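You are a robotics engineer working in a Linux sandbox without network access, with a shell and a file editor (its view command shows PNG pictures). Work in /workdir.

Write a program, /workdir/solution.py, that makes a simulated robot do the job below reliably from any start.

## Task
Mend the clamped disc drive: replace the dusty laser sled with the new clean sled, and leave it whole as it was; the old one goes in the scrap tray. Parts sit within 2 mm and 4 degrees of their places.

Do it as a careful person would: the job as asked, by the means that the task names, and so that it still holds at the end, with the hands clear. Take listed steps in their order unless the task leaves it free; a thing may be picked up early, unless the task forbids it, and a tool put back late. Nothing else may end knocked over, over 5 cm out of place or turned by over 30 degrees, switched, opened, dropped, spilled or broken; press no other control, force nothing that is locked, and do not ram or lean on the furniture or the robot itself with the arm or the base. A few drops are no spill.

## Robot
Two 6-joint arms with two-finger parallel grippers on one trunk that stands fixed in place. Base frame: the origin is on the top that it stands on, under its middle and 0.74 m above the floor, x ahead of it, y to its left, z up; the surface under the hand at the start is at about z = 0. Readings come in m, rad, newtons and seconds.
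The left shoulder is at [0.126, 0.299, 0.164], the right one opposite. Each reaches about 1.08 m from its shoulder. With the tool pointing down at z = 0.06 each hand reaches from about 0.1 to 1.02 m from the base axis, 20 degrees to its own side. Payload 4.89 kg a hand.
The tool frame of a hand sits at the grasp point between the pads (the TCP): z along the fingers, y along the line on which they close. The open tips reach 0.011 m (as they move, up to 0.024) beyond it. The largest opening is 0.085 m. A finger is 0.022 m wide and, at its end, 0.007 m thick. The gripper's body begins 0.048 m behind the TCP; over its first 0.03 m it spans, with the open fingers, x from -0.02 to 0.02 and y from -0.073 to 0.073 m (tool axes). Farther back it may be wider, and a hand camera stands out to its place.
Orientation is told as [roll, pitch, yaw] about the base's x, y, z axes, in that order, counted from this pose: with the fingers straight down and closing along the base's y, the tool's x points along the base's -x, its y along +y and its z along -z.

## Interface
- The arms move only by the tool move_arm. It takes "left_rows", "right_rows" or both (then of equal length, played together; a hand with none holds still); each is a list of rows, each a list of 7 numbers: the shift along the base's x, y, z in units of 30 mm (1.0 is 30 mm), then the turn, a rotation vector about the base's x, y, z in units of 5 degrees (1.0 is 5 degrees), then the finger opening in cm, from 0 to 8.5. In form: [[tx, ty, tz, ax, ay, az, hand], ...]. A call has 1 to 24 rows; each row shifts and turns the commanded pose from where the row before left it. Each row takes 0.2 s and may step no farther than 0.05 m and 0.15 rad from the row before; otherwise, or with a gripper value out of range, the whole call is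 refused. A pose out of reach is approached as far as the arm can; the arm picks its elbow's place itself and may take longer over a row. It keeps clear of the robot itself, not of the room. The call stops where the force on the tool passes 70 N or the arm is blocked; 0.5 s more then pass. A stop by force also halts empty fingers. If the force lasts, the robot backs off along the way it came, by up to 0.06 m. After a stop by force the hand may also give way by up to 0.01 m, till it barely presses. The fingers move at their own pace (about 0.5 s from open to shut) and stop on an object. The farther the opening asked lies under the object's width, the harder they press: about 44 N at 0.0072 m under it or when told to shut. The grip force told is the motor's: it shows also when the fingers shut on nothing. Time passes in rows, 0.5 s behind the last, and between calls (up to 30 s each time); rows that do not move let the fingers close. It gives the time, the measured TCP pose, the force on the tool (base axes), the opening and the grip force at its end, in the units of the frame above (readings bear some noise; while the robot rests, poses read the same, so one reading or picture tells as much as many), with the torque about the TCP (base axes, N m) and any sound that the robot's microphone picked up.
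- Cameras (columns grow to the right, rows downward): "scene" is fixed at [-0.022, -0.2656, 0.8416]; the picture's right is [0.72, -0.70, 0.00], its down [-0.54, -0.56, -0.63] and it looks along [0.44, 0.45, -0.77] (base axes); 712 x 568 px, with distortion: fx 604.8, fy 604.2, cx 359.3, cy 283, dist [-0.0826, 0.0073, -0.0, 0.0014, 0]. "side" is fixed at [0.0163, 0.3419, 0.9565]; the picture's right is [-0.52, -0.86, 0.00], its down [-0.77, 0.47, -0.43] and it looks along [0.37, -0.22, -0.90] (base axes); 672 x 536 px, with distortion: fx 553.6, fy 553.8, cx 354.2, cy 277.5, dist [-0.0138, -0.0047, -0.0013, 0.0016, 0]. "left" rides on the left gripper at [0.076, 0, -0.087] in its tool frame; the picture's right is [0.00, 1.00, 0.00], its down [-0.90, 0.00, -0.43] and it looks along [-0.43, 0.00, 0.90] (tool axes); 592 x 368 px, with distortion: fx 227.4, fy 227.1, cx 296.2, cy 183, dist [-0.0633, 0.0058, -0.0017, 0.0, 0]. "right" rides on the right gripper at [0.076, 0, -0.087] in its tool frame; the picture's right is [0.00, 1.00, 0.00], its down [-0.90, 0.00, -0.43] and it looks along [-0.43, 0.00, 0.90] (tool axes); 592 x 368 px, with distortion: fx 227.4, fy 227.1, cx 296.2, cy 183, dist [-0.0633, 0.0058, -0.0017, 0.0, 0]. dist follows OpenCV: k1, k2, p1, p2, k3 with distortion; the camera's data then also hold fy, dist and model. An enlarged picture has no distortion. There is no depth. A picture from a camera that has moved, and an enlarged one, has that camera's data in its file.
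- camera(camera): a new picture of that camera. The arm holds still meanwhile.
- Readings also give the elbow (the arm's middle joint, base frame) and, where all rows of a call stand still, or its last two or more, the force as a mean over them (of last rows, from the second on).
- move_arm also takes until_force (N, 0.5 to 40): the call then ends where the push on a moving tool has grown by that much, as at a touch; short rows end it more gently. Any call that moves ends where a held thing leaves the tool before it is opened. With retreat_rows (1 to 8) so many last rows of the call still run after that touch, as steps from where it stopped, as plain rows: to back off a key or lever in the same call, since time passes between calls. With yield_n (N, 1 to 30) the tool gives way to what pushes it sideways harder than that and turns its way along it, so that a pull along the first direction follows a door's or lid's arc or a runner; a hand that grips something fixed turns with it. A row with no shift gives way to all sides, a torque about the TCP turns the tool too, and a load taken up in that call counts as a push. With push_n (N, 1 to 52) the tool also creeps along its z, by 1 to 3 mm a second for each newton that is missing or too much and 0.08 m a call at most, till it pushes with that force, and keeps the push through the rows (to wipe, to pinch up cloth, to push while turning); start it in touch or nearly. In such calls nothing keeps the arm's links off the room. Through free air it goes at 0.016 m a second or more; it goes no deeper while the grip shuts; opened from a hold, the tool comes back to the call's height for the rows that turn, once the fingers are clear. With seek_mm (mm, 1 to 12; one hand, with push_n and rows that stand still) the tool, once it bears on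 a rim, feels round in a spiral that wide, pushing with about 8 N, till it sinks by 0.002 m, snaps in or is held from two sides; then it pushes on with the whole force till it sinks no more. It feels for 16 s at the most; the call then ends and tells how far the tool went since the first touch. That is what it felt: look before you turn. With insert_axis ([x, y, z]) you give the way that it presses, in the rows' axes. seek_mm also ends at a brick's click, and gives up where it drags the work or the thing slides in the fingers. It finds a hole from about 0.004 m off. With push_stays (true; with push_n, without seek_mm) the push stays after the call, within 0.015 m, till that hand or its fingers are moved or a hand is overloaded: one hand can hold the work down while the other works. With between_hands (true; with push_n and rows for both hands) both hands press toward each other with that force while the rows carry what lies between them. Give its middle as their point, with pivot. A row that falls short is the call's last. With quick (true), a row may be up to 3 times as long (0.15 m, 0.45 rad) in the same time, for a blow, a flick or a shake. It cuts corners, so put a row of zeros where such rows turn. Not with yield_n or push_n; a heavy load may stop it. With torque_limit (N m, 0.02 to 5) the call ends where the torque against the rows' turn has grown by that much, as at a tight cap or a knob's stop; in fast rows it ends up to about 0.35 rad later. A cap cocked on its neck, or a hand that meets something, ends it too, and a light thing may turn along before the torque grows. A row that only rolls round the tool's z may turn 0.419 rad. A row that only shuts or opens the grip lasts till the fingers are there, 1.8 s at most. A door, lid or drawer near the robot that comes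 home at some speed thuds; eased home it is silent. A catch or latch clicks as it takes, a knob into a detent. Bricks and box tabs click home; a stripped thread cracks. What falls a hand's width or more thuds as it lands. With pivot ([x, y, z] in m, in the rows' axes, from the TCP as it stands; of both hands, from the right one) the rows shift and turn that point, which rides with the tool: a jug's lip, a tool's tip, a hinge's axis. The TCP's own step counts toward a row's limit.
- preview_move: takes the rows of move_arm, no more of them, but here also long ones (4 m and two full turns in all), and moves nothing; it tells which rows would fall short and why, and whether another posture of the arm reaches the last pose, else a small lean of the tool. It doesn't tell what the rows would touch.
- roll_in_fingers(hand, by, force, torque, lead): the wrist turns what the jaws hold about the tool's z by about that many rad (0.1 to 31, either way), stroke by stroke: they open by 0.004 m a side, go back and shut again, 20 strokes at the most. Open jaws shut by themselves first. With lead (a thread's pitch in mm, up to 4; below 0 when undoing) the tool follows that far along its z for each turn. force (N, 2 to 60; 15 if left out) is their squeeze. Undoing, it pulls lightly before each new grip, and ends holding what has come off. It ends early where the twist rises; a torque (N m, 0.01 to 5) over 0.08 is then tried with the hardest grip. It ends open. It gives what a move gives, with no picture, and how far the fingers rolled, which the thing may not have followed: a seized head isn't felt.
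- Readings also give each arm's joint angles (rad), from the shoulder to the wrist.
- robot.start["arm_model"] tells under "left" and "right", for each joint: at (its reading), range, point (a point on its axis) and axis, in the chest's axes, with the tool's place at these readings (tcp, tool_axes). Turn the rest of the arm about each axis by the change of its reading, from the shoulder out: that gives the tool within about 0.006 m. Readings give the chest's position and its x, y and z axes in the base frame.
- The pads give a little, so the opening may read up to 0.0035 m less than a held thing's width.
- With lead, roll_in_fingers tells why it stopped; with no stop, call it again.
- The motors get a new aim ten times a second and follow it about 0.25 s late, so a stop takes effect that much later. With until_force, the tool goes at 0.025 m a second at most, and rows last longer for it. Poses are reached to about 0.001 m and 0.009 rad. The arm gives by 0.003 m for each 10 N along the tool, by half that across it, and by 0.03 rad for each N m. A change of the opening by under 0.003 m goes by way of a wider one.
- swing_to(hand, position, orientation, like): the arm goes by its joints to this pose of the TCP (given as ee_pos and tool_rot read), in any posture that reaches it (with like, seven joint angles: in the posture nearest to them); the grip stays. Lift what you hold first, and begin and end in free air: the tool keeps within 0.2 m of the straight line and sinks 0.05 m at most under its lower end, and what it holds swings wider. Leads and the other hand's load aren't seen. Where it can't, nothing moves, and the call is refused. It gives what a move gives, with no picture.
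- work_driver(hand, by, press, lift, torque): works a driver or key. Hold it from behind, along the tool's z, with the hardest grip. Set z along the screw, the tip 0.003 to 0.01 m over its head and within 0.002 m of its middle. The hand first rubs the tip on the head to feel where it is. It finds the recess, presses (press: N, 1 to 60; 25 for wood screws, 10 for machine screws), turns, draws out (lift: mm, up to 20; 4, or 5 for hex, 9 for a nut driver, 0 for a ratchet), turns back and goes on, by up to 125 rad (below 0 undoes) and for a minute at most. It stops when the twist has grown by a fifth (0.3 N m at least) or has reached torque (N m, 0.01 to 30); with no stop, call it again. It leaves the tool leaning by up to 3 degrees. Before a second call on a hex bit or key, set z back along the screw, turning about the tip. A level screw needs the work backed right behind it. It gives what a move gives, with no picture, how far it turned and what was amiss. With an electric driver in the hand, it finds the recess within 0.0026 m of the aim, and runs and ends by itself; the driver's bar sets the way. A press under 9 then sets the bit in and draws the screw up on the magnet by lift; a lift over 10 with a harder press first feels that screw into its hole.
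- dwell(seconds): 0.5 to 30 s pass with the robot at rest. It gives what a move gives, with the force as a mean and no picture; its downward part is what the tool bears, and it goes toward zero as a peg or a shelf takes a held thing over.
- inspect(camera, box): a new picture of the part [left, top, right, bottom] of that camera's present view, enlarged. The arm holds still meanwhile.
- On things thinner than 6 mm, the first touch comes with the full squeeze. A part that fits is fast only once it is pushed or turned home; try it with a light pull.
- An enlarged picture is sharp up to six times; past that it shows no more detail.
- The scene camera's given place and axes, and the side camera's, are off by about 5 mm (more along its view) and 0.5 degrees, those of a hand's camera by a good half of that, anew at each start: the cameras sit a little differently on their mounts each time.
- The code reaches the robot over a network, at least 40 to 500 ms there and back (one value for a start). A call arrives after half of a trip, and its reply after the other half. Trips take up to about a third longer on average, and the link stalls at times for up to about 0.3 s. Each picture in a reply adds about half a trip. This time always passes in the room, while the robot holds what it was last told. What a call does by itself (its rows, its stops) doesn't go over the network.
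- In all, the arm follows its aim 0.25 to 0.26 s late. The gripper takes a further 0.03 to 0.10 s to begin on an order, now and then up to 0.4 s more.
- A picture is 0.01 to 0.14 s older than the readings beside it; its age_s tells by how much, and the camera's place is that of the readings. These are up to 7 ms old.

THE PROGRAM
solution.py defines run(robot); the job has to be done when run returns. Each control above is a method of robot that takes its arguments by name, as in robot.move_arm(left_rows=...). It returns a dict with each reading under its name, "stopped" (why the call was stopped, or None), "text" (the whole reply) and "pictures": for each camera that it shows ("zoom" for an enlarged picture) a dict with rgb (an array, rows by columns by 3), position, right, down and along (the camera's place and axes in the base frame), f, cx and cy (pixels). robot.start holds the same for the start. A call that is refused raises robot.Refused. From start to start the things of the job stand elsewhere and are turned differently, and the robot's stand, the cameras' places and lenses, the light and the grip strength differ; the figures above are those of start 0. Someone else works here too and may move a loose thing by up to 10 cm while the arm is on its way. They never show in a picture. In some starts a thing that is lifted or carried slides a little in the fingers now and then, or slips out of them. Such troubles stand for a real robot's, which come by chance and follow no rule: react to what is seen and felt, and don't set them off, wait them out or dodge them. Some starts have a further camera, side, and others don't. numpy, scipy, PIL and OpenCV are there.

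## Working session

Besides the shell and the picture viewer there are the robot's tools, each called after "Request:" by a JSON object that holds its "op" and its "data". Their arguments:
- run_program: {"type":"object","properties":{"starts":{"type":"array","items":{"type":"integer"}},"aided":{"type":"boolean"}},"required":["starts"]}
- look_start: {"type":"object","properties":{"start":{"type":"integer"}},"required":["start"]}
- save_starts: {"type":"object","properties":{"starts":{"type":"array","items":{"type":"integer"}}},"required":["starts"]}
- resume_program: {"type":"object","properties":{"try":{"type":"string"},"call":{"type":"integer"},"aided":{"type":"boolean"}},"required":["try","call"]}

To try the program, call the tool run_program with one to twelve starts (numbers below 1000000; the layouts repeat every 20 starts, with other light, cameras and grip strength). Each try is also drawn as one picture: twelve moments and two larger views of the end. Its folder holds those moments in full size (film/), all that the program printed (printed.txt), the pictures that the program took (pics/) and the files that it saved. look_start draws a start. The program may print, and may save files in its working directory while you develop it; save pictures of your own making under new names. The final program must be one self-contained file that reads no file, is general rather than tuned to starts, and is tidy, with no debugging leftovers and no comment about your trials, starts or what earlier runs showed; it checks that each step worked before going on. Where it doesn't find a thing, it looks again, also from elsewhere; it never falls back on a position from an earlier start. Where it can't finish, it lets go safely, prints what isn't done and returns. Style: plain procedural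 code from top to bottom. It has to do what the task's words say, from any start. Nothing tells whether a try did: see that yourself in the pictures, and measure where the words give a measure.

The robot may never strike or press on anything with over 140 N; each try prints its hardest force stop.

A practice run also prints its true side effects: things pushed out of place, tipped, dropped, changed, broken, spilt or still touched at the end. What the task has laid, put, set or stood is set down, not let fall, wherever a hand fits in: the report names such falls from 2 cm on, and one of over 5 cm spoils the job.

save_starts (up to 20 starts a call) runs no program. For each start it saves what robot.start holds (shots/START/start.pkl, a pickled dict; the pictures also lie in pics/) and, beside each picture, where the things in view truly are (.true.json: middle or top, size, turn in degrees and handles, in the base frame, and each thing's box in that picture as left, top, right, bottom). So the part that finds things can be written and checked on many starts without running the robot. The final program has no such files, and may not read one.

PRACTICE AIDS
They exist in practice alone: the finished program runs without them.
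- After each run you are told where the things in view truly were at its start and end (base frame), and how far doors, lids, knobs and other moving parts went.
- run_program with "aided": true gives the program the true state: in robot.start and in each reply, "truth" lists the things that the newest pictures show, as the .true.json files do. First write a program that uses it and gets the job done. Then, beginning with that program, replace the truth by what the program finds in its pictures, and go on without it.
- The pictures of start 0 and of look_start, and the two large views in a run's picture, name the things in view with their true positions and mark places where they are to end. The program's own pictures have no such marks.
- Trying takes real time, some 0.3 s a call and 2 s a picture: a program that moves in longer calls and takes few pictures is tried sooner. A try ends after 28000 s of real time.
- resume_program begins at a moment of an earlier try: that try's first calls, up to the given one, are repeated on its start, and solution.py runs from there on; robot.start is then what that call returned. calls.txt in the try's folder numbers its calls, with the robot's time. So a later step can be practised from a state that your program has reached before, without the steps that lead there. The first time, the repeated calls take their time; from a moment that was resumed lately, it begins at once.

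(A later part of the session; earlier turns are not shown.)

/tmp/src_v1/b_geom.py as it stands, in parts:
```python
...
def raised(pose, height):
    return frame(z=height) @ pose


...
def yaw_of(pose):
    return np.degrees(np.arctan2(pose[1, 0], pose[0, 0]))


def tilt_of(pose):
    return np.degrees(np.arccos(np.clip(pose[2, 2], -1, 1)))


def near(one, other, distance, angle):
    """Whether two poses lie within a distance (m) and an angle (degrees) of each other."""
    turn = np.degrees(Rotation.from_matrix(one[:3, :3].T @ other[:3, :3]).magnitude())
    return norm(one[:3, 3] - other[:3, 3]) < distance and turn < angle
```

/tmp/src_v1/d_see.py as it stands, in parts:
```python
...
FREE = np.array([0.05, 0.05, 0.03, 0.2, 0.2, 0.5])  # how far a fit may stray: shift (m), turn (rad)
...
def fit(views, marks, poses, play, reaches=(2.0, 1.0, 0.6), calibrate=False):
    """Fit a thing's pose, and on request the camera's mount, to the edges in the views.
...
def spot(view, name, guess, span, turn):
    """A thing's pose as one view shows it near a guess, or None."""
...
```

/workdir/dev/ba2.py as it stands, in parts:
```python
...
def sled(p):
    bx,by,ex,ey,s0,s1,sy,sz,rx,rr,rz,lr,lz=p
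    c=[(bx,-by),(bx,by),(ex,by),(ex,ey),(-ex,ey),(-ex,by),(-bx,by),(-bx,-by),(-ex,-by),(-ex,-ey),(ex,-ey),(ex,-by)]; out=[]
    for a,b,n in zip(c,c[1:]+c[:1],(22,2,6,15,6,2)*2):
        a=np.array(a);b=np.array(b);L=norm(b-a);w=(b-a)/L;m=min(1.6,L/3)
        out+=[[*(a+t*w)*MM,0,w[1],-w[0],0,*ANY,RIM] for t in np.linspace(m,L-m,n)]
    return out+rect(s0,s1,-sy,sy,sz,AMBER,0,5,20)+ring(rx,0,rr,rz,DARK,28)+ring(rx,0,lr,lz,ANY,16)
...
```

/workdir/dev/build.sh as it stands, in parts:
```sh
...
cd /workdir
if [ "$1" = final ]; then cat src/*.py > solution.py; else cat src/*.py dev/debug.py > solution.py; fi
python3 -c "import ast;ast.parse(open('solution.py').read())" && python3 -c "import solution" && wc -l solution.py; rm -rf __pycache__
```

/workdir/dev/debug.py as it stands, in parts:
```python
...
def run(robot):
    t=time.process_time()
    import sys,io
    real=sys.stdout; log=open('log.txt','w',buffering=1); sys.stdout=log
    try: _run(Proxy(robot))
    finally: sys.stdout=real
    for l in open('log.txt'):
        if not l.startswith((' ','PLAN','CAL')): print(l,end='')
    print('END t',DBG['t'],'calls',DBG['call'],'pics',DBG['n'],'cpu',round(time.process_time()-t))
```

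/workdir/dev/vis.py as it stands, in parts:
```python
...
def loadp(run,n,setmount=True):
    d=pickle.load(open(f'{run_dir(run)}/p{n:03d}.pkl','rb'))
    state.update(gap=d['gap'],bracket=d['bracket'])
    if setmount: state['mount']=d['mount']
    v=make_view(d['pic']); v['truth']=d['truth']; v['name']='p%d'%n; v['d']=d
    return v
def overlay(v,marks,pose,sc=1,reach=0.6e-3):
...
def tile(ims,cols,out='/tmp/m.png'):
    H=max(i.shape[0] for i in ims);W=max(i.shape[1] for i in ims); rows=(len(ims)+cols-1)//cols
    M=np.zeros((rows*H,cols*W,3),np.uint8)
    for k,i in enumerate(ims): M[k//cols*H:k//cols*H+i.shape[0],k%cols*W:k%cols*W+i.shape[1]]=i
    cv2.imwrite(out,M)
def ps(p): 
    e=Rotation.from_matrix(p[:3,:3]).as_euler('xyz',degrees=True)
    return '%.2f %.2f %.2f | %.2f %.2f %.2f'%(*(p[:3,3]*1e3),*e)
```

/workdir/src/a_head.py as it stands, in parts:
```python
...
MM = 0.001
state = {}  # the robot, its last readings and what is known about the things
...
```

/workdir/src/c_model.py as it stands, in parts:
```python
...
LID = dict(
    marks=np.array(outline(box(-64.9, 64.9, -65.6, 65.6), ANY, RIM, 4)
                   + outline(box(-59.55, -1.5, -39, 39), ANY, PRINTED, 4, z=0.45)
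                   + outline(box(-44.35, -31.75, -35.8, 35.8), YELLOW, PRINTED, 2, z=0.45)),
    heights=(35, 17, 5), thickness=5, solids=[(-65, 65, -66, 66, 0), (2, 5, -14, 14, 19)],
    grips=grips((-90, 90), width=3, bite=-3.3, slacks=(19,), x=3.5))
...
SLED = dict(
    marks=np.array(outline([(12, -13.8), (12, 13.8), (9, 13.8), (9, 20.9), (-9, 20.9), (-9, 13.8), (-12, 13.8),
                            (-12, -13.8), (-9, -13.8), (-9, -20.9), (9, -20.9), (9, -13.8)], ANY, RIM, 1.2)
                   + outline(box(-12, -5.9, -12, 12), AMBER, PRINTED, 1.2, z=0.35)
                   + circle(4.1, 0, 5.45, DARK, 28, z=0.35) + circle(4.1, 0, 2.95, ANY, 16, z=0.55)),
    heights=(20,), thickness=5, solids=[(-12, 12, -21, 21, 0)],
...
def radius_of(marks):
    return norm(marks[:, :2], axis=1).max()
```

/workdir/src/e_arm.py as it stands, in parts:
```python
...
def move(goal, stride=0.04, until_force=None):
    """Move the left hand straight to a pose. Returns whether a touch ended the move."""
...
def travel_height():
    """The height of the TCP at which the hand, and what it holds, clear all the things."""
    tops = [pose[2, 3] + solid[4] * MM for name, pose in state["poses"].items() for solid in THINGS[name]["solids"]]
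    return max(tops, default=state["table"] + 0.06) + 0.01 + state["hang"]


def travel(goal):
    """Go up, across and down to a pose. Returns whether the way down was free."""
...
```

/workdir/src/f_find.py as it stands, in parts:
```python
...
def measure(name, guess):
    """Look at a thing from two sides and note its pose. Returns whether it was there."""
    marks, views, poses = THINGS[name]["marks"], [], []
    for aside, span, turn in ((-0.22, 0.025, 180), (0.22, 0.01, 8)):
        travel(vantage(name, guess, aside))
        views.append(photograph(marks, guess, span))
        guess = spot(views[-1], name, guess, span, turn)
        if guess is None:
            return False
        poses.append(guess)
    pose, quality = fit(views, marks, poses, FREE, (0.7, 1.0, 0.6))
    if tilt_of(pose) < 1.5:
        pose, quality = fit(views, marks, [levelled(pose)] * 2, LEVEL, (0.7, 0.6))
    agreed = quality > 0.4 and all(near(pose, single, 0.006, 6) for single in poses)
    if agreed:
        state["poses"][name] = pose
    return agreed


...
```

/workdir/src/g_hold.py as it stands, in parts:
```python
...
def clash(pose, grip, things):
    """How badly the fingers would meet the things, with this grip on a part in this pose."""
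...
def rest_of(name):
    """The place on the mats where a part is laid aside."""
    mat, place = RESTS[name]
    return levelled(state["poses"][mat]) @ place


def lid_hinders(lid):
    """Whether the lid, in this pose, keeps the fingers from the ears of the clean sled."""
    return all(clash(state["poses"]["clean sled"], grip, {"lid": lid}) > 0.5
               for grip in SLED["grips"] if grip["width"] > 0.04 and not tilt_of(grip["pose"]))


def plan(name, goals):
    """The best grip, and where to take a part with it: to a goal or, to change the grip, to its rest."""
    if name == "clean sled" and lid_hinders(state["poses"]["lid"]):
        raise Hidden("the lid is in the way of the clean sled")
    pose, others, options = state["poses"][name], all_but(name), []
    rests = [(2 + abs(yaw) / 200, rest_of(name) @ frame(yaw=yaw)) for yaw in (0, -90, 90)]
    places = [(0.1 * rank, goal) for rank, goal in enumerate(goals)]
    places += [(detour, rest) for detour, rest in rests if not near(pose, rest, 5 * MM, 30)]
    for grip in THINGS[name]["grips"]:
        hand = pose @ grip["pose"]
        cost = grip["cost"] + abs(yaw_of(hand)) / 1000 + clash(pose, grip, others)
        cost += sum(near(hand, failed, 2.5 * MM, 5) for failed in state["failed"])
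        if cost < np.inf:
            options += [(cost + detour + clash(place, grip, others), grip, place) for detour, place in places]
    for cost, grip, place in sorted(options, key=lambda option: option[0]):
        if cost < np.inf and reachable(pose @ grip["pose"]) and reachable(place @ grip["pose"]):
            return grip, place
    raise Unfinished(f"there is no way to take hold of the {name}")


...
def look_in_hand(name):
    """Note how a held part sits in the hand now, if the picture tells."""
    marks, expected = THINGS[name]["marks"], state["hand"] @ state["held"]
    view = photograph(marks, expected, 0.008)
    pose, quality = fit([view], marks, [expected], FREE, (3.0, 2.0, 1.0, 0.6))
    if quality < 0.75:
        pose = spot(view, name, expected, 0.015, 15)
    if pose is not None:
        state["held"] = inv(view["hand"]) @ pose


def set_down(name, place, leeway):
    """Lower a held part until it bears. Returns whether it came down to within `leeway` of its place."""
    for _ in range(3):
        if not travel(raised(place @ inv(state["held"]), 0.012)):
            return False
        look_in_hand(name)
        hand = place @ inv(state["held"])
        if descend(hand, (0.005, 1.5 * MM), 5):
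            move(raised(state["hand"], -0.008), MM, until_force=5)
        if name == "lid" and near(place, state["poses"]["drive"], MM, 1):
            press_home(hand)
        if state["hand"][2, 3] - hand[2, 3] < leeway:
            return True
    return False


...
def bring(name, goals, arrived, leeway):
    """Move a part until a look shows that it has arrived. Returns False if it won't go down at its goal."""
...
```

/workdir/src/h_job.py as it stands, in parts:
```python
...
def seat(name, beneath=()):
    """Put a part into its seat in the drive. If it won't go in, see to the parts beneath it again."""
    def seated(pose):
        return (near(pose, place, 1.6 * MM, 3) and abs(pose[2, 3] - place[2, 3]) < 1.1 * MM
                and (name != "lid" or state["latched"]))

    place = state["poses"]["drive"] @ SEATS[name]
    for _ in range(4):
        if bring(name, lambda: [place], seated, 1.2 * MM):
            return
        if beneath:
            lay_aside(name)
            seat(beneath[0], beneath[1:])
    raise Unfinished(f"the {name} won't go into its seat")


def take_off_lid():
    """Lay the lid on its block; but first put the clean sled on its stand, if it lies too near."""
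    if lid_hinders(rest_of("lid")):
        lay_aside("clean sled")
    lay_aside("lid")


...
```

```bash
cd /workdir; cat > dev/lg.sh <<'EOF'
#!/bin/bash
# short log: dev/lg.sh run_folder
sed -e 's/(free [^)]*)//' -e 's/ | 0.00 0.00 / | /' -e 's/stopped in row [0-9]* (left hand): //' -e 's/ tilt 0 z/ z/' /workdir/runs/$1/log.txt | cut -c1-170
EOF
chmod +x dev/lg.sh; dev/lg.sh 015_start12 | tail -n +12
```

```text
  measure clean sled p28 354.35 -96.41 7.47 | 4.31  q 1.00 1.00 J1.00 J1.00   TRUE [0.355, -0.096] yaw 4.0 z [0.003, 0.009]
  measure clean sled p30 354.36 -96.46 6.91 | -0.11 2.25 4.32  q 1.00 1.00 J0.82   TRUE [0.355, -0.096] yaw 4.0 z [0.003, 0.009]
PLAN clean sled t 60.9 #58 pv 2 grip 0.00 0.00 18.10 | 0.00 54 to 298.46 -90.31 17.21 | 0.00 0.00 -0.00
  picked p31 gap 0.042 q 0.89
clean sled: it slipped out of the fingers
  measure clean sled p33 352.54 -94.97 7.68 | 4.16  q 1.00 1.00 J0.97 J0.95   TRUE [0.353, -0.095] yaw 4.0 z [0.003, 0.009]
PLAN clean sled t 90.7 #84 pv 2 grip 0.00 0.00 18.10 | 0.00 54 to 298.46 -90.31 17.21 | 0.00 0.00 -0.00
  picked p34 gap 0.042 q 1.00
  in hand p35 change 0.71 -0.08 0.35 | 0.31 -0.29 0.11 q 1.00   TRUE [0.302, -0.09] yaw 0.0 tilt 1 z [0.025, 0.031]
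    #118 [0.2977, -0.0904, 0.0354] F [-0.9, 0.8, 1.0] gap 0.042 [] TOUCH
  set down True miss -0.10 -0.22 0.43 | 0.14 -0.12 -0.00
  measure clean sled p37 297.98 -90.46 17.96 | 0.21 2.51 0.11  q 1.00 1.00 J0.86   TRUE [0.299, -0.09] yaw 0.0 z [0.013, 0.019]
  measure lid p39 354.62 221.73 35.18 | 0.05  q 0.99 0.99 J0.99 J0.99   TRUE [0.356, 0.222] yaw 0.0 z [0.031, 0.054]
PLAN lid t 144.0 #132 pv 2 grip 3.50 0.00 27.36 | -90.00 22 to 418.96 -130.32 16.81 | 0.00 0.00 -0.00
    #150 [0.3588, 0.2223, 0.0623] F [1.0, -0.5, -0.5] gap 0.0028 ['heard: pop'] 
  picked p40 gap 0.0028 q 0.99
  in hand p41 change 1.13 1.19 -3.53 | 0.41 -3.87 -0.07 q 0.53 0.91   TRUE [0.418, -0.132] yaw 0.0 z [0.013, 0.037]
    #157 [0.4234, -0.1301, 0.0548] F [-0.7, -0.2, 0.9] gap 0.003 [] TOUCH
  in hand p42 change 0.77 0.44 0.24 | -1.97 -2.10 1.11 q 0.82   TRUE [0.419, -0.134] yaw 0.0 tilt 2 z [0.015, 0.042]
    #162 [0.4236, -0.1317, 0.0559] F [0.1, 0.1, 1.3] gap 0.003 [] TOUCH
  in hand p43 change -0.79 -0.73 -2.88 | 0.86 0.99 -0.58 q 0.93   TRUE [0.417, -0.134] yaw -1.0 tilt 3 z [0.012, 0.045]
    #171 [0.4239, -0.1315, 0.055] F [0.1, 0.1, 1.6] gap 0.003 [] TOUCH
  set down False miss -0.12 -0.26 4.99 | -0.50 0.09 0.30
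lid: it doesn't go all the way down
  in hand p44 change -0.99 -1.04 -4.16 | 0.28 1.59 -0.32 q 0.99   TRUE [0.355, 0.221] yaw 0.0 tilt 2 z [0.036, 0.063]
    #183 [0.3598, 0.2222, 0.0743] F [1.5, 4.6, 0.8] gap 0.003 [] 
    #184 [0.3599, 0.2221, 0.0742] F [0.3, 5.6, 3.3] gap 0.003 [] 
    #185 [0.3598, 0.2221, 0.0742] F [2.5, 7.4, 3.2] gap 0.003 [] 
    #186 [0.3598, 0.2221, 0.0742] F [2.2, 7.9, 3.0] gap 0.003 [] 
    #187 [0.3599, 0.2219, 0.0744] F [1.6, 4.7, 1.8] gap 0.003 [] TOUCH
    #188 [0.3597, 0.222, 0.0743] F [2.3, 7.5, 4.2] gap 0.003 [] 
    #189 [0.3597, 0.222, 0.0742] F [2.4, 8.3, 5.9] gap 0.003 [] 
    #190 [0.3596, 0.2219, 0.074] F [2.7, 10.5, 7.7] gap 0.003 [] 
    #191 [0.3601, 0.2226, 0.0729] F [2.8, 11.7, 6.8] gap 0.003 ['heard: snap'] 
  set down True miss 1.00 0.92 0.16 | 0.12 -0.73 0.02
  measure lid p46 354.71 221.74 35.37 | 0.03  q 0.99 0.99 J0.99 J0.99   TRUE [0.356, 0.222] yaw 0.0 z [0.031, 0.054]
PLAN lid t 224.1 #200 pv 2 grip 3.50 0.00 27.36 | -90.00 22 to 418.96 -130.32 16.81 | 0.00 0.00 -0.00
    #215 [0.3599, 0.2218, 0.0711] F [-0.5, 0.2, -1.1] gap 0.0028 ['heard: pop'] 
  picked p47 gap 0.0028 q 0.98
    #217 [0.3806, 0.0963, 0.0867] F [-0.9, -0.2, -0.3] gap 0.0 [] the held thing left the tool; the commanded pose is now the measu
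lid: it slipped out of the fingers
  measure lid p48 FAILED  q    TRUE [0.359, 0.203] yaw 0.0 tilt 2 z [0.03, 0.059]
  sight lid p50 357.37 202.45 36.52 | 2.71 0.21 0.29 q 0.99
  measure lid p52 357.70 202.69 36.62 | 2.30 -0.05 0.25  q 0.98 0.98 J0.98   TRUE [0.359, 0.203] yaw 0.0 tilt 2 z [0.03, 0.059]
PLAN lid t 258.4 #231 pv 2 grip 3.50 0.00 27.36 | -90.00 22 to 418.96 -130.32 16.81 | 0.00 0.00 -0.00
  picked p53 gap 0.0026 q 0.96
  in hand p54 change -0.10 1.12 0.43 | 0.17 0.06 0.00 q 0.98   TRUE [0.42, -0.129] yaw 0.0 z [0.025, 0.049]
    #266 [0.4225, -0.1313, 0.0443] F [-0.1, -0.6, -0.1] gap 0.0026 [] TOUCH
  set down True miss -0.00 0.10 0.54 | 0.12 -0.05 0.22
  measure lid p56 418.17 -130.99 16.93 | 0.25  q 0.97 0.99 J0.98 J0.98   TRUE [0.419, -0.131] yaw 0.0 z [0.013, 0.036]
  measure deck plate p58 334.27 221.95 32.42 | -0.22  q 1.00 1.00 J1.00 J0.98   TRUE [0.335, 0.222] yaw 0.0 z [0.025, 0.033]
PLAN deck plate t 314.1 #280 pv 2 grip 0.00 0.00 15.20 | 0.00 64 to 464.36 384.62 17.59 | 0.00 0.00 -0.06
  picked p59 gap 0.0518 q 0.96
  in hand p60 change 1.17 0.03 -0.75 | -0.31 -0.16 0.01 q 0.82   TRUE [0.466, 0.385] yaw 0.0 z [0.023, 0.031]
    #310 [0.4632, 0.384, 0.0341] F [-0.1, -0.8, -0.2] gap 0.0518 [] TOUCH
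  set down True miss -0.13 -0.45 0.55 | 0.21 0.35 0.07
  measure deck plate p62 463.78 384.02 18.19 | 0.04  q 1.00 1.00 J1.00 J1.00   TRUE [0.465, 0.384] yaw 0.0 z [0.011, 0.019]
  measure dusty sled p64 318.22 221.88 30.39 | 0.07  q 1.00 1.00 J0.78 J0.78   TRUE [0.319, 0.222] yaw 0.0 z [0.025, 0.031]
  measure scrap tray p66 319.20 394.71 23.79 | 0.02  q 1.00 1.00 1.00 J1.00 J1.00   TRUE [0.32, 0.395] yaw 0.0 z [0.0, 0.025]
PLAN dusty sled t 364.1 #328 pv 2 grip 0.00 0.00 18.10 | 0.00 54 to 319.20 394.71 8.59 | 0.00 0.00 0.07
  picked p67 gap 0.0418 q 1.00
  in hand p68 change 0.63 -0.07 -0.33 | -0.30 0.11 -0.05 q 1.00   TRUE [0.32, 0.395] yaw 0.0 z [0.016, 0.023]
    #356 [0.319, 0.3953, 0.0272] F [-0.9, 0.2, 0.2] gap 0.0418 [] TOUCH
  set down True miss 0.39 0.51 0.18 | -0.30 0.23 -0.18
  measure dusty sled p70 319.24 394.87 8.63 | -0.11  q 1.00 1.00 J1.00 J1.00   TRUE [0.32, 0.395] yaw 0.0 z [0.004, 0.01]
  measure scrap tray p72 319.02 394.52 23.80 | -179.98  q 1.00 1.00 1.00 J1.00 J1.00   TRUE [0.32, 0.395] yaw 0.0 z [0.0, 0.025]
  measure clean sled p74 298.45 -90.56 16.57 | 0.05  q 1.00 1.00 J1.00 J1.00   TRUE [0.299, -0.09] yaw 0.0 z [0.013, 0.019]
PLAN clean sled t 416.5 #374 pv 2 grip 0.00 0.00 18.10 | 0.00 54 to 318.28 221.79 29.83 | 0.00 0.00 0.05
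    #387 [0.299, -0.0903, 0.0426] F [0.0, 0.6, 1.0] gap 0.0329 [] the held thing left the tool; the commanded pose is now the measu
clean sled: it slipped out of the fingers
  measure clean sled p77 298.84 -90.10 17.62 | 0.06  q 0.98 1.00 1.00 J1.00 J1.00   TRUE [0.3, -0.09] yaw 0.0 z [0.013, 0.019]
PLAN clean sled t 442.2 #397 pv 2 grip 0.00 0.00 18.10 | 0.00 54 to 318.28 221.79 29.83 | 0.00 0.00 0.05
  picked p78 gap 0.042 q 1.00
  in hand p79 change 0.28 -0.08 0.19 | -0.14 -0.20 0.07 q 0.98   TRUE [0.319, 0.223] yaw 0.0 z [0.038, 0.045]
    #427 [0.319, 0.2219, 0.0478] F [0.0, -0.7, -0.3] gap 0.042 [] TOUCH
  set down True miss 0.93 0.00 0.05 | -0.25 0.02 0.02
  measure clean sled p81 318.89 221.72 29.60 | 0.06  q 1.00 1.00 J1.00 J1.00   TRUE [0.319, 0.222] yaw 0.0 z [0.025, 0.031]
  measure deck plate p83 463.86 383.90 17.99 | 0.10  q 1.00 1.00 J1.00 J1.00   TRUE [0.465, 0.384] yaw 0.0 z [0.011, 0.019]
PLAN deck plate t 490.0 #441 pv 2 grip 0.00 0.00 15.20 | 0.00 64 to 334.28 221.80 31.93 | 0.00 0.00 0.05
  picked p84 gap 0.052 q 1.00
  in hand p85 change 0.21 0.02 -0.55 | -0.40 0.13 0.13 q 1.00   TRUE [0.335, 0.221] yaw 1.0 z [0.038, 0.046]
    #462 [0.3345, 0.2219, 0.0477] F [0.0, -1.6, 0.4] gap 0.052 [] TOUCH
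  set down True miss 0.50 0.23 0.02 | 0.00 -0.16 -0.03
  measure deck plate p87 334.30 221.75 32.15 | -0.01  q 1.00 1.00 J1.00 J1.00   TRUE [0.335, 0.222] yaw 0.0 z [0.025, 0.033]
  measure lid p89 418.10 -131.01 17.26 | 0.24  q 0.98 0.99 J0.98 J0.98   TRUE [0.419, -0.131] yaw 0.0 z [0.013, 0.036]
PLAN lid t 529.9 #476 pv 2 grip 3.50 0.00 27.36 | -90.00 22 to 354.78 221.82 35.03 | 0.00 0.00 0.05
  picked p90 gap 0.0027 q 0.98
  in hand p91 change -0.11 1.13 0.59 | 0.17 -0.03 0.01 q 0.98   TRUE [0.355, 0.222] yaw 0.0 z [0.042, 0.066]
    #499 [0.359, 0.2212, 0.0635] F [-0.6, 0.7, -0.7] gap 0.0027 [] TOUCH
    #502 [0.3593, 0.2212, 0.063] F [-2.2, 0.7, 6.0] gap 0.0027 [] 
    #503 [0.3593, 0.221, 0.063] F [-1.8, 1.4, 8.5] gap 0.0027 [] 
    #504 [0.359, 0.2212, 0.0621] F [-2.9, 3.3, 8.8] gap 0.0027 ['heard: snap'] 
  set down True miss 0.56 0.50 0.31 | 0.17 0.08 0.06
  measure lid p93 354.65 221.73 34.97 | 0.08  q 1.00 0.98 J0.99 J0.99   TRUE [0.356, 0.222] yaw 0.0 z [0.031, 0.054]
  measure dusty sled p95 319.31 395.05 8.63 | -0.12  q 1.00 1.00 J1.00 J1.00   TRUE [0.32, 0.395] yaw 0.0 z [0.004, 0.01]
  measure scrap tray p97 319.07 394.64 23.92 | 0.02  q 1.00 1.00 1.00 J1.00 J1.00   TRUE [0.32, 0.395] yaw 0.0 z [0.0, 0.025]
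The drive is mended, and the dusty sled lies in the scrap tray.
```

```bash
cd /workdir; dev/lg.sh 015_start9 | grep -v "^    #\|sight\|picked" | grep "clean\|PLAN\|Mov"; echo; dev/lg.sh 015_start8 | grep "PLAN\|set down"; echo; for s in 7 10 14; do dev/lg.sh 015_start$s | grep "set down" | tr '\n' ';' | sed 's/set down True miss//g; s/|[^;]*;/;/g'; echo; done
```

```text
  measure clean sled p30 341.71 -140.97 7.57 | 10.31  q 1.00 1.00 J1.00 J1.00   TRUE [0.342, -0.141] yaw 10.0 z [0.003, 0.009]
PLAN lid t 68.3 #60 pv 2 grip 3.50 0.00 27.36 | -90.00 22 to 419.34 -130.31 17.09 | 0.00 0.00 0.02
PLAN deck plate t 121.0 #101 pv 2 grip 0.00 0.00 15.20 | 0.00 64 to 464.69 384.73 17.42 | 0.00 0.00 -0.06
PLAN dusty sled t 182.9 #155 pv 2 grip 0.00 0.00 18.10 | 0.00 54 to 319.40 394.68 8.48 | 0.00 0.00 0.10
  measure clean sled p54 341.68 -141.00 7.61 | 10.23  q 1.00 1.00 J1.00 J1.00   TRUE [0.342, -0.141] yaw 10.0 z [0.003, 0.009]
Moving the lid: the lid is in the way of the clean sled.
PLAN lid t 252.6 #213 pv 2 grip 3.50 0.00 27.36 | -90.00 22 to 354.99 221.72 35.08 | 0.00 0.00 0.03
  measure clean sled p62 341.56 -140.88 7.82 | 10.36  q 1.00 1.00 J0.91 J0.90   TRUE [0.342, -0.141] yaw 10.0 z [0.003, 0.009]
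PLAN clean sled t 318.5 #265 pv 2 grip 0.00 0.00 18.10 | 0.00 54 to 298.82 -90.36 17.49 | 0.00 0.00 0.02
  measure clean sled p66 298.47 -90.87 17.00 | 0.25  q 1.00 1.00 J0.97 J0.96   TRUE [0.299, -0.091] yaw 0.0 z [0.013, 0.019]
PLAN lid t 366.0 #303 pv 2 grip 3.50 0.00 27.36 | -90.00 22 to 419.34 -130.31 17.09 | 0.00 0.00 0.02
  measure clean sled p74 298.34 -90.60 17.72 | 0.22  q 1.00 1.00 J1.00 J1.00   TRUE [0.299, -0.091] yaw 0.0 z [0.013, 0.019]
PLAN clean sled t 424.9 #350 pv 2 grip 0.00 0.00 18.10 | 0.00 54 to 318.49 221.71 29.88 | 0.00 0.00 0.03
  measure clean sled p78 318.01 220.57 30.15 | 0.43 1.90 0.44  q 1.00 1.00 J0.98   TRUE [0.319, 0.221] yaw 0.0 z [0.025, 0.031]
PLAN deck plate t 471.6 #389 pv 2 grip 0.00 0.00 15.20 | 0.00 64 to 334.49 221.71 31.98 | 0.00 0.00 0.03
PLAN lid t 523.0 #433 pv 2 grip 3.50 0.00 27.36 | -90.00 22 to 354.99 221.72 35.08 | 0.00 0.00 0.03

PLAN lid t 67.0 #60 pv 2 grip 3.50 0.00 27.36 | -90.00 22 to 370.17 19.84 17.15 | 0.00 0.00 0.08
  set down True miss 0.12 0.21 0.40 | -0.08 -0.24 -0.29
PLAN deck plate t 119.8 #106 pv 5 grip 8.00 0.00 15.20 | 0.00 64 to 415.90 534.70 17.72 | 0.00 0.00 -0.03
  set down True miss 0.77 -0.12 1.00 | 0.37 0.02 0.09
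PLAN dusty sled t 171.1 #158 pv 7 grip 2.31 0.00 19.13 | 0.00 6.00 0.00 54 to 303.15 197.95 8.89 | 0.12
  set down True miss 0.42 -1.15 0.21 | 0.20 0.08 0.08
PLAN clean sled t 233.3 #230 pv 20 grip 2.31 0.00 19.13 | 0.00 6.00 0.00 54 to 269.55 371.89 29.74 | 0.06
  set down True miss 0.68 -0.29 0.69 | -0.30 0.05 0.19
PLAN deck plate t 282.4 #282 pv 12 grip 2.14 0.00 16.24 | 0.00 6.00 0.00 64 to 285.55 371.91 31.84 | 0.06
  set down True miss 0.11 0.10 0.99 | -0.18 -0.18 0.21
PLAN lid t 330.1 #323 pv 2 grip 3.50 0.00 27.36 | 90.00 22 to 306.05 371.93 34.94 | 0.00 0.00 0.06
  set down True miss -0.45 0.24 0.57 | 0.16 -0.04 -0.06

   0.03 0.20 0.39 ;   -0.15 -0.17 0.76 ;   0.05 -0.11 -0.40 ;   -0.14 -0.51 0.07 ;   0.37 -0.10 0.53 ;   0.49 0.20 0.29 ;
   -0.60 -0.50 0.40 ;   0.31 0.22 0.50 ;   0.36 -0.48 0.59 ;   0.61 0.77 0.77 ;   0.10 -0.13 0.87 ;   0.88 -0.23 0.68 ;   0.63 -0.22 0.58 ;
   0.44 0.02 0.35 ;   -0.47 -0.42 0.13 ;   0.16 0.12 -0.25 ;   -0.87 0.63 0.07 ;   0.05 -0.17 -0.07 ;   -0.61 -0.28 0.16 ;
```

```bash
cd /workdir; cat > dev/t9.py <<'EOF'
exec(open('/workdir/dev/vis.py').read())
run='/workdir/runs/015_start12'
ims=[]
for n in (41,42,43,44,54):
    v=loadp(run,n)
    g=[g for g in LID['grips'] if yaw_of(g['pose'])<0 and not tilt_of(g['pose'])][0]
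    exp=v['hand']@inv(g['pose'])
    for dz in (0,-5,-10):
        p,q=fit([v],LID['marks'],[raised(exp,dz*MM)],FREE,(3.0,2.0,1.0,0.6))
        print(n,dz,ps(inv(exp)@p),round(q,2))
    ims.append(overlay(v,LID['marks'],p))
    print([ (t['centre'],t['foot_top_z'],t['tilt']) for t in v['truth'] if 'lid' in t['name']], ps(v['hand']))
tile(ims[:4],2)
EOF
python3 dev/t9.py
```

```text
41 0 3.79 1.75 1.96 | 0.37 5.10 -0.08 0.49
41 -5 -0.13 -0.14 -10.27 | 0.17 -0.02 0.02 0.99
41 -10 -0.13 -0.14 -10.27 | 0.17 -0.02 0.02 0.99
[([0.418, -0.132, 0.025], [0.013, 0.037], 0)] 421.00 -131.42 55.80 | 0.21 -0.15 -89.86
42 0 -1.27 -0.67 -1.58 | -0.24 -4.69 0.43 0.31
42 -5 0.55 -0.09 -10.36 | 0.52 -2.35 -0.01 0.95
42 -10 0.55 -0.09 -10.36 | 0.52 -2.35 -0.01 0.95
[([0.419, -0.134, 0.028], [0.015, 0.042], 2)] 424.08 -133.63 58.55 | -4.18 -0.48 -89.71
43 0 -2.08 -2.13 -5.51 | 3.03 -3.20 -1.65 0.26
43 -5 0.65 -0.16 -10.36 | 0.12 -2.79 0.01 0.98
43 -10 0.65 -0.16 -10.36 | 0.12 -2.79 0.01 0.98
[([0.417, -0.134, 0.028], [0.012, 0.045], 3)] 423.07 -134.60 58.59 | -5.65 1.52 -90.79
44 0 -1.93 -0.16 2.21 | -4.52 3.04 -2.19 0.29
44 -5 3.43 3.50 -4.78 | -0.41 5.94 0.02 0.52
44 -10 0.78 -0.31 -10.51 | -0.41 -3.33 0.08 0.99
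[([0.355, 0.221, 0.049], [0.036, 0.063], 2)] 359.97 220.46 79.74 | -4.97 0.50 -90.18
54 0 -0.10 1.12 0.43 | 0.17 0.06 0.00 0.98
54 -5 -2.79 -2.11 -2.96 | 0.08 -8.70 -0.00 0.54
54 -10 -8.46 -0.76 -37.11 | 26.30 16.61 -5.38 0.29
[([0.42, -0.129, 0.037], [0.025, 0.049], 0)] 423.44 -130.50 56.46 | 0.14 -0.27 -90.13
```

View /tmp/m.png

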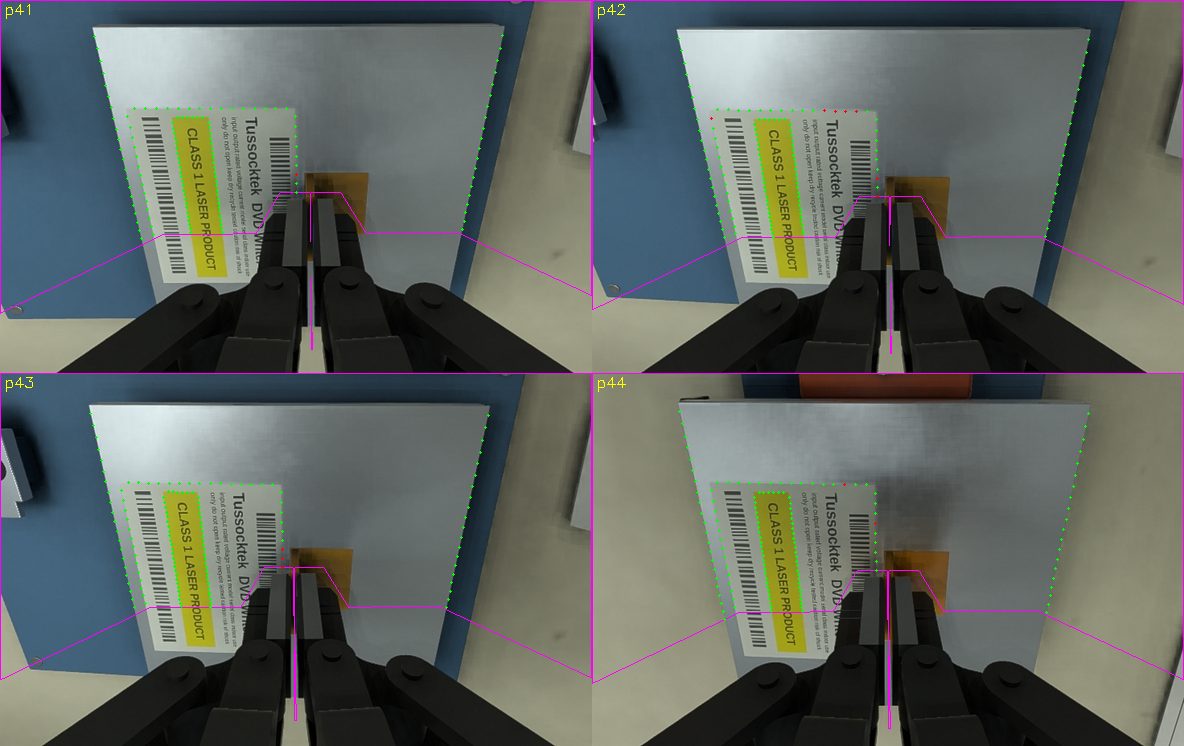

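```bash
cd /workdir; python3 - <<'EOF'
def sub(f,a,b):
    f='/workdir/'+f
    s=open(f).read(); assert s.count(a)==1,(f,a,s.count(a)); open(f,'w').write(s.replace(a,b))
sub('src/g_hold.py','''    pose, quality = fit([view], marks, [expected], FREE, (3.0, 2.0, 1.0, 0.6))
    if quality < 0.75:
        pose = spot(view, name, expected, 0.015, 15)
''','''    fits = [fit([view], marks, [raised(expected, -slide * MM)], FREE, (3.0, 2.0, 1.0, 0.6)) for slide in (0, 4, 8, 12)]
    pose, quality = max(fits, key=lambda entry: entry[1] - 10 * norm((entry[0] - expected)[:3, 3]))
    if quality < 0.7:
        pose = spot(view, name, expected, 0.015, 15)
''')
sub('src/g_hold.py','''        if not travel(raised(place @ inv(state["held"]), 0.012)):
            return False
        look_in_hand(name)
        hand = place @ inv(state["held"])
''','''        hand = place @ inv(state["held"])
        travel(raised(hand, max(0.012, travel_height() - hand[2, 3])))
        look_in_hand(name)
        if move(raised(place @ inv(state["held"]), 0.01), 0.005, until_force=6):
            continue
        look_in_hand(name)
        hand = place @ inv(state["held"])
''')
sub('src/g_hold.py','''def lid_hinders(lid):
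    """Whether the lid, in this pose, keeps the fingers from the ears of the clean sled."""
    return all(clash(state["poses"]["clean sled"], grip, {"lid": lid}) > 0.5
               for grip in SLED["grips"] if grip["width"] > 0.04 and not tilt_of(grip["pose"]))
''','''def hindrance(lid):
    """How badly the lid, in this pose, keeps the fingers from the ears of the clean sled."""
    return min(grip["cost"] + clash(state["poses"]["clean sled"], grip, {"lid": lid})
               for grip in SLED["grips"] if grip["width"] > 0.04 and not tilt_of(grip["pose"]))
''')
sub('src/g_hold.py','lid_hinders(state["poses"]["lid"]):','hindrance(state["poses"]["lid"]) > 2:')
sub('src/h_job.py','if lid_hinders(rest_of("lid")):','if hindrance(rest_of("lid")) > 0.25:')
sub('src/f_find.py','    if tilt_of(pose) < 1.5:','    if tilt_of(pose) < max(1.2, np.degrees(1.2 * MM / radius_of(marks))):')
sub('src/h_job.py','''        if bring(name, lambda: [place], seated, 1.2 * MM):
            return
''','''        if bring(name, lambda: [place], seated, 1.2 * MM):
            miss = inv(place) @ state["poses"][name]
            print(f"The {name} sits {norm(miss[:3, 3]) / MM:.1f} mm and {turn_of(miss):.1f} degrees from its place.")
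            return
''')
sub('src/b_geom.py','''def near(one, other, distance, angle):
    """Whether two poses lie within a distance (m) and an angle (degrees) of each other."""
    turn = np.degrees(Rotation.from_matrix(one[:3, :3].T @ other[:3, :3]).magnitude())
    return norm(one[:3, 3] - other[:3, 3]) < distance and turn < angle
''','''def turn_of(pose):
    return np.degrees(np.arccos(np.clip((np.trace(pose) - 2) / 2, -1, 1)))


def near(one, other, distance, angle):
    """Whether two poses lie within a distance (m) and an angle (degrees) of each other."""
    return norm(one[:3, 3] - other[:3, 3]) < distance and turn_of(inv(one) @ other) < angle
''')
sub('dev/debug.py',''''PLAN','CAL')): print(l,end='')''',''''PLAN','CAL','The ')): print(l,end='')
    print(' '.join(l.split(' sits ')[1].split(' degrees')[0].replace(' mm and ','/') for l in open('log.txt') if ' sits ' in l), 'MENDED' if 'is mended' in open('log.txt').read() else 'FAILED')''')
EOF
dev/build.sh; rm -f runs/012*/*.pkl runs/01[01]*/*.pkl
```

```text
938 solution.py
```

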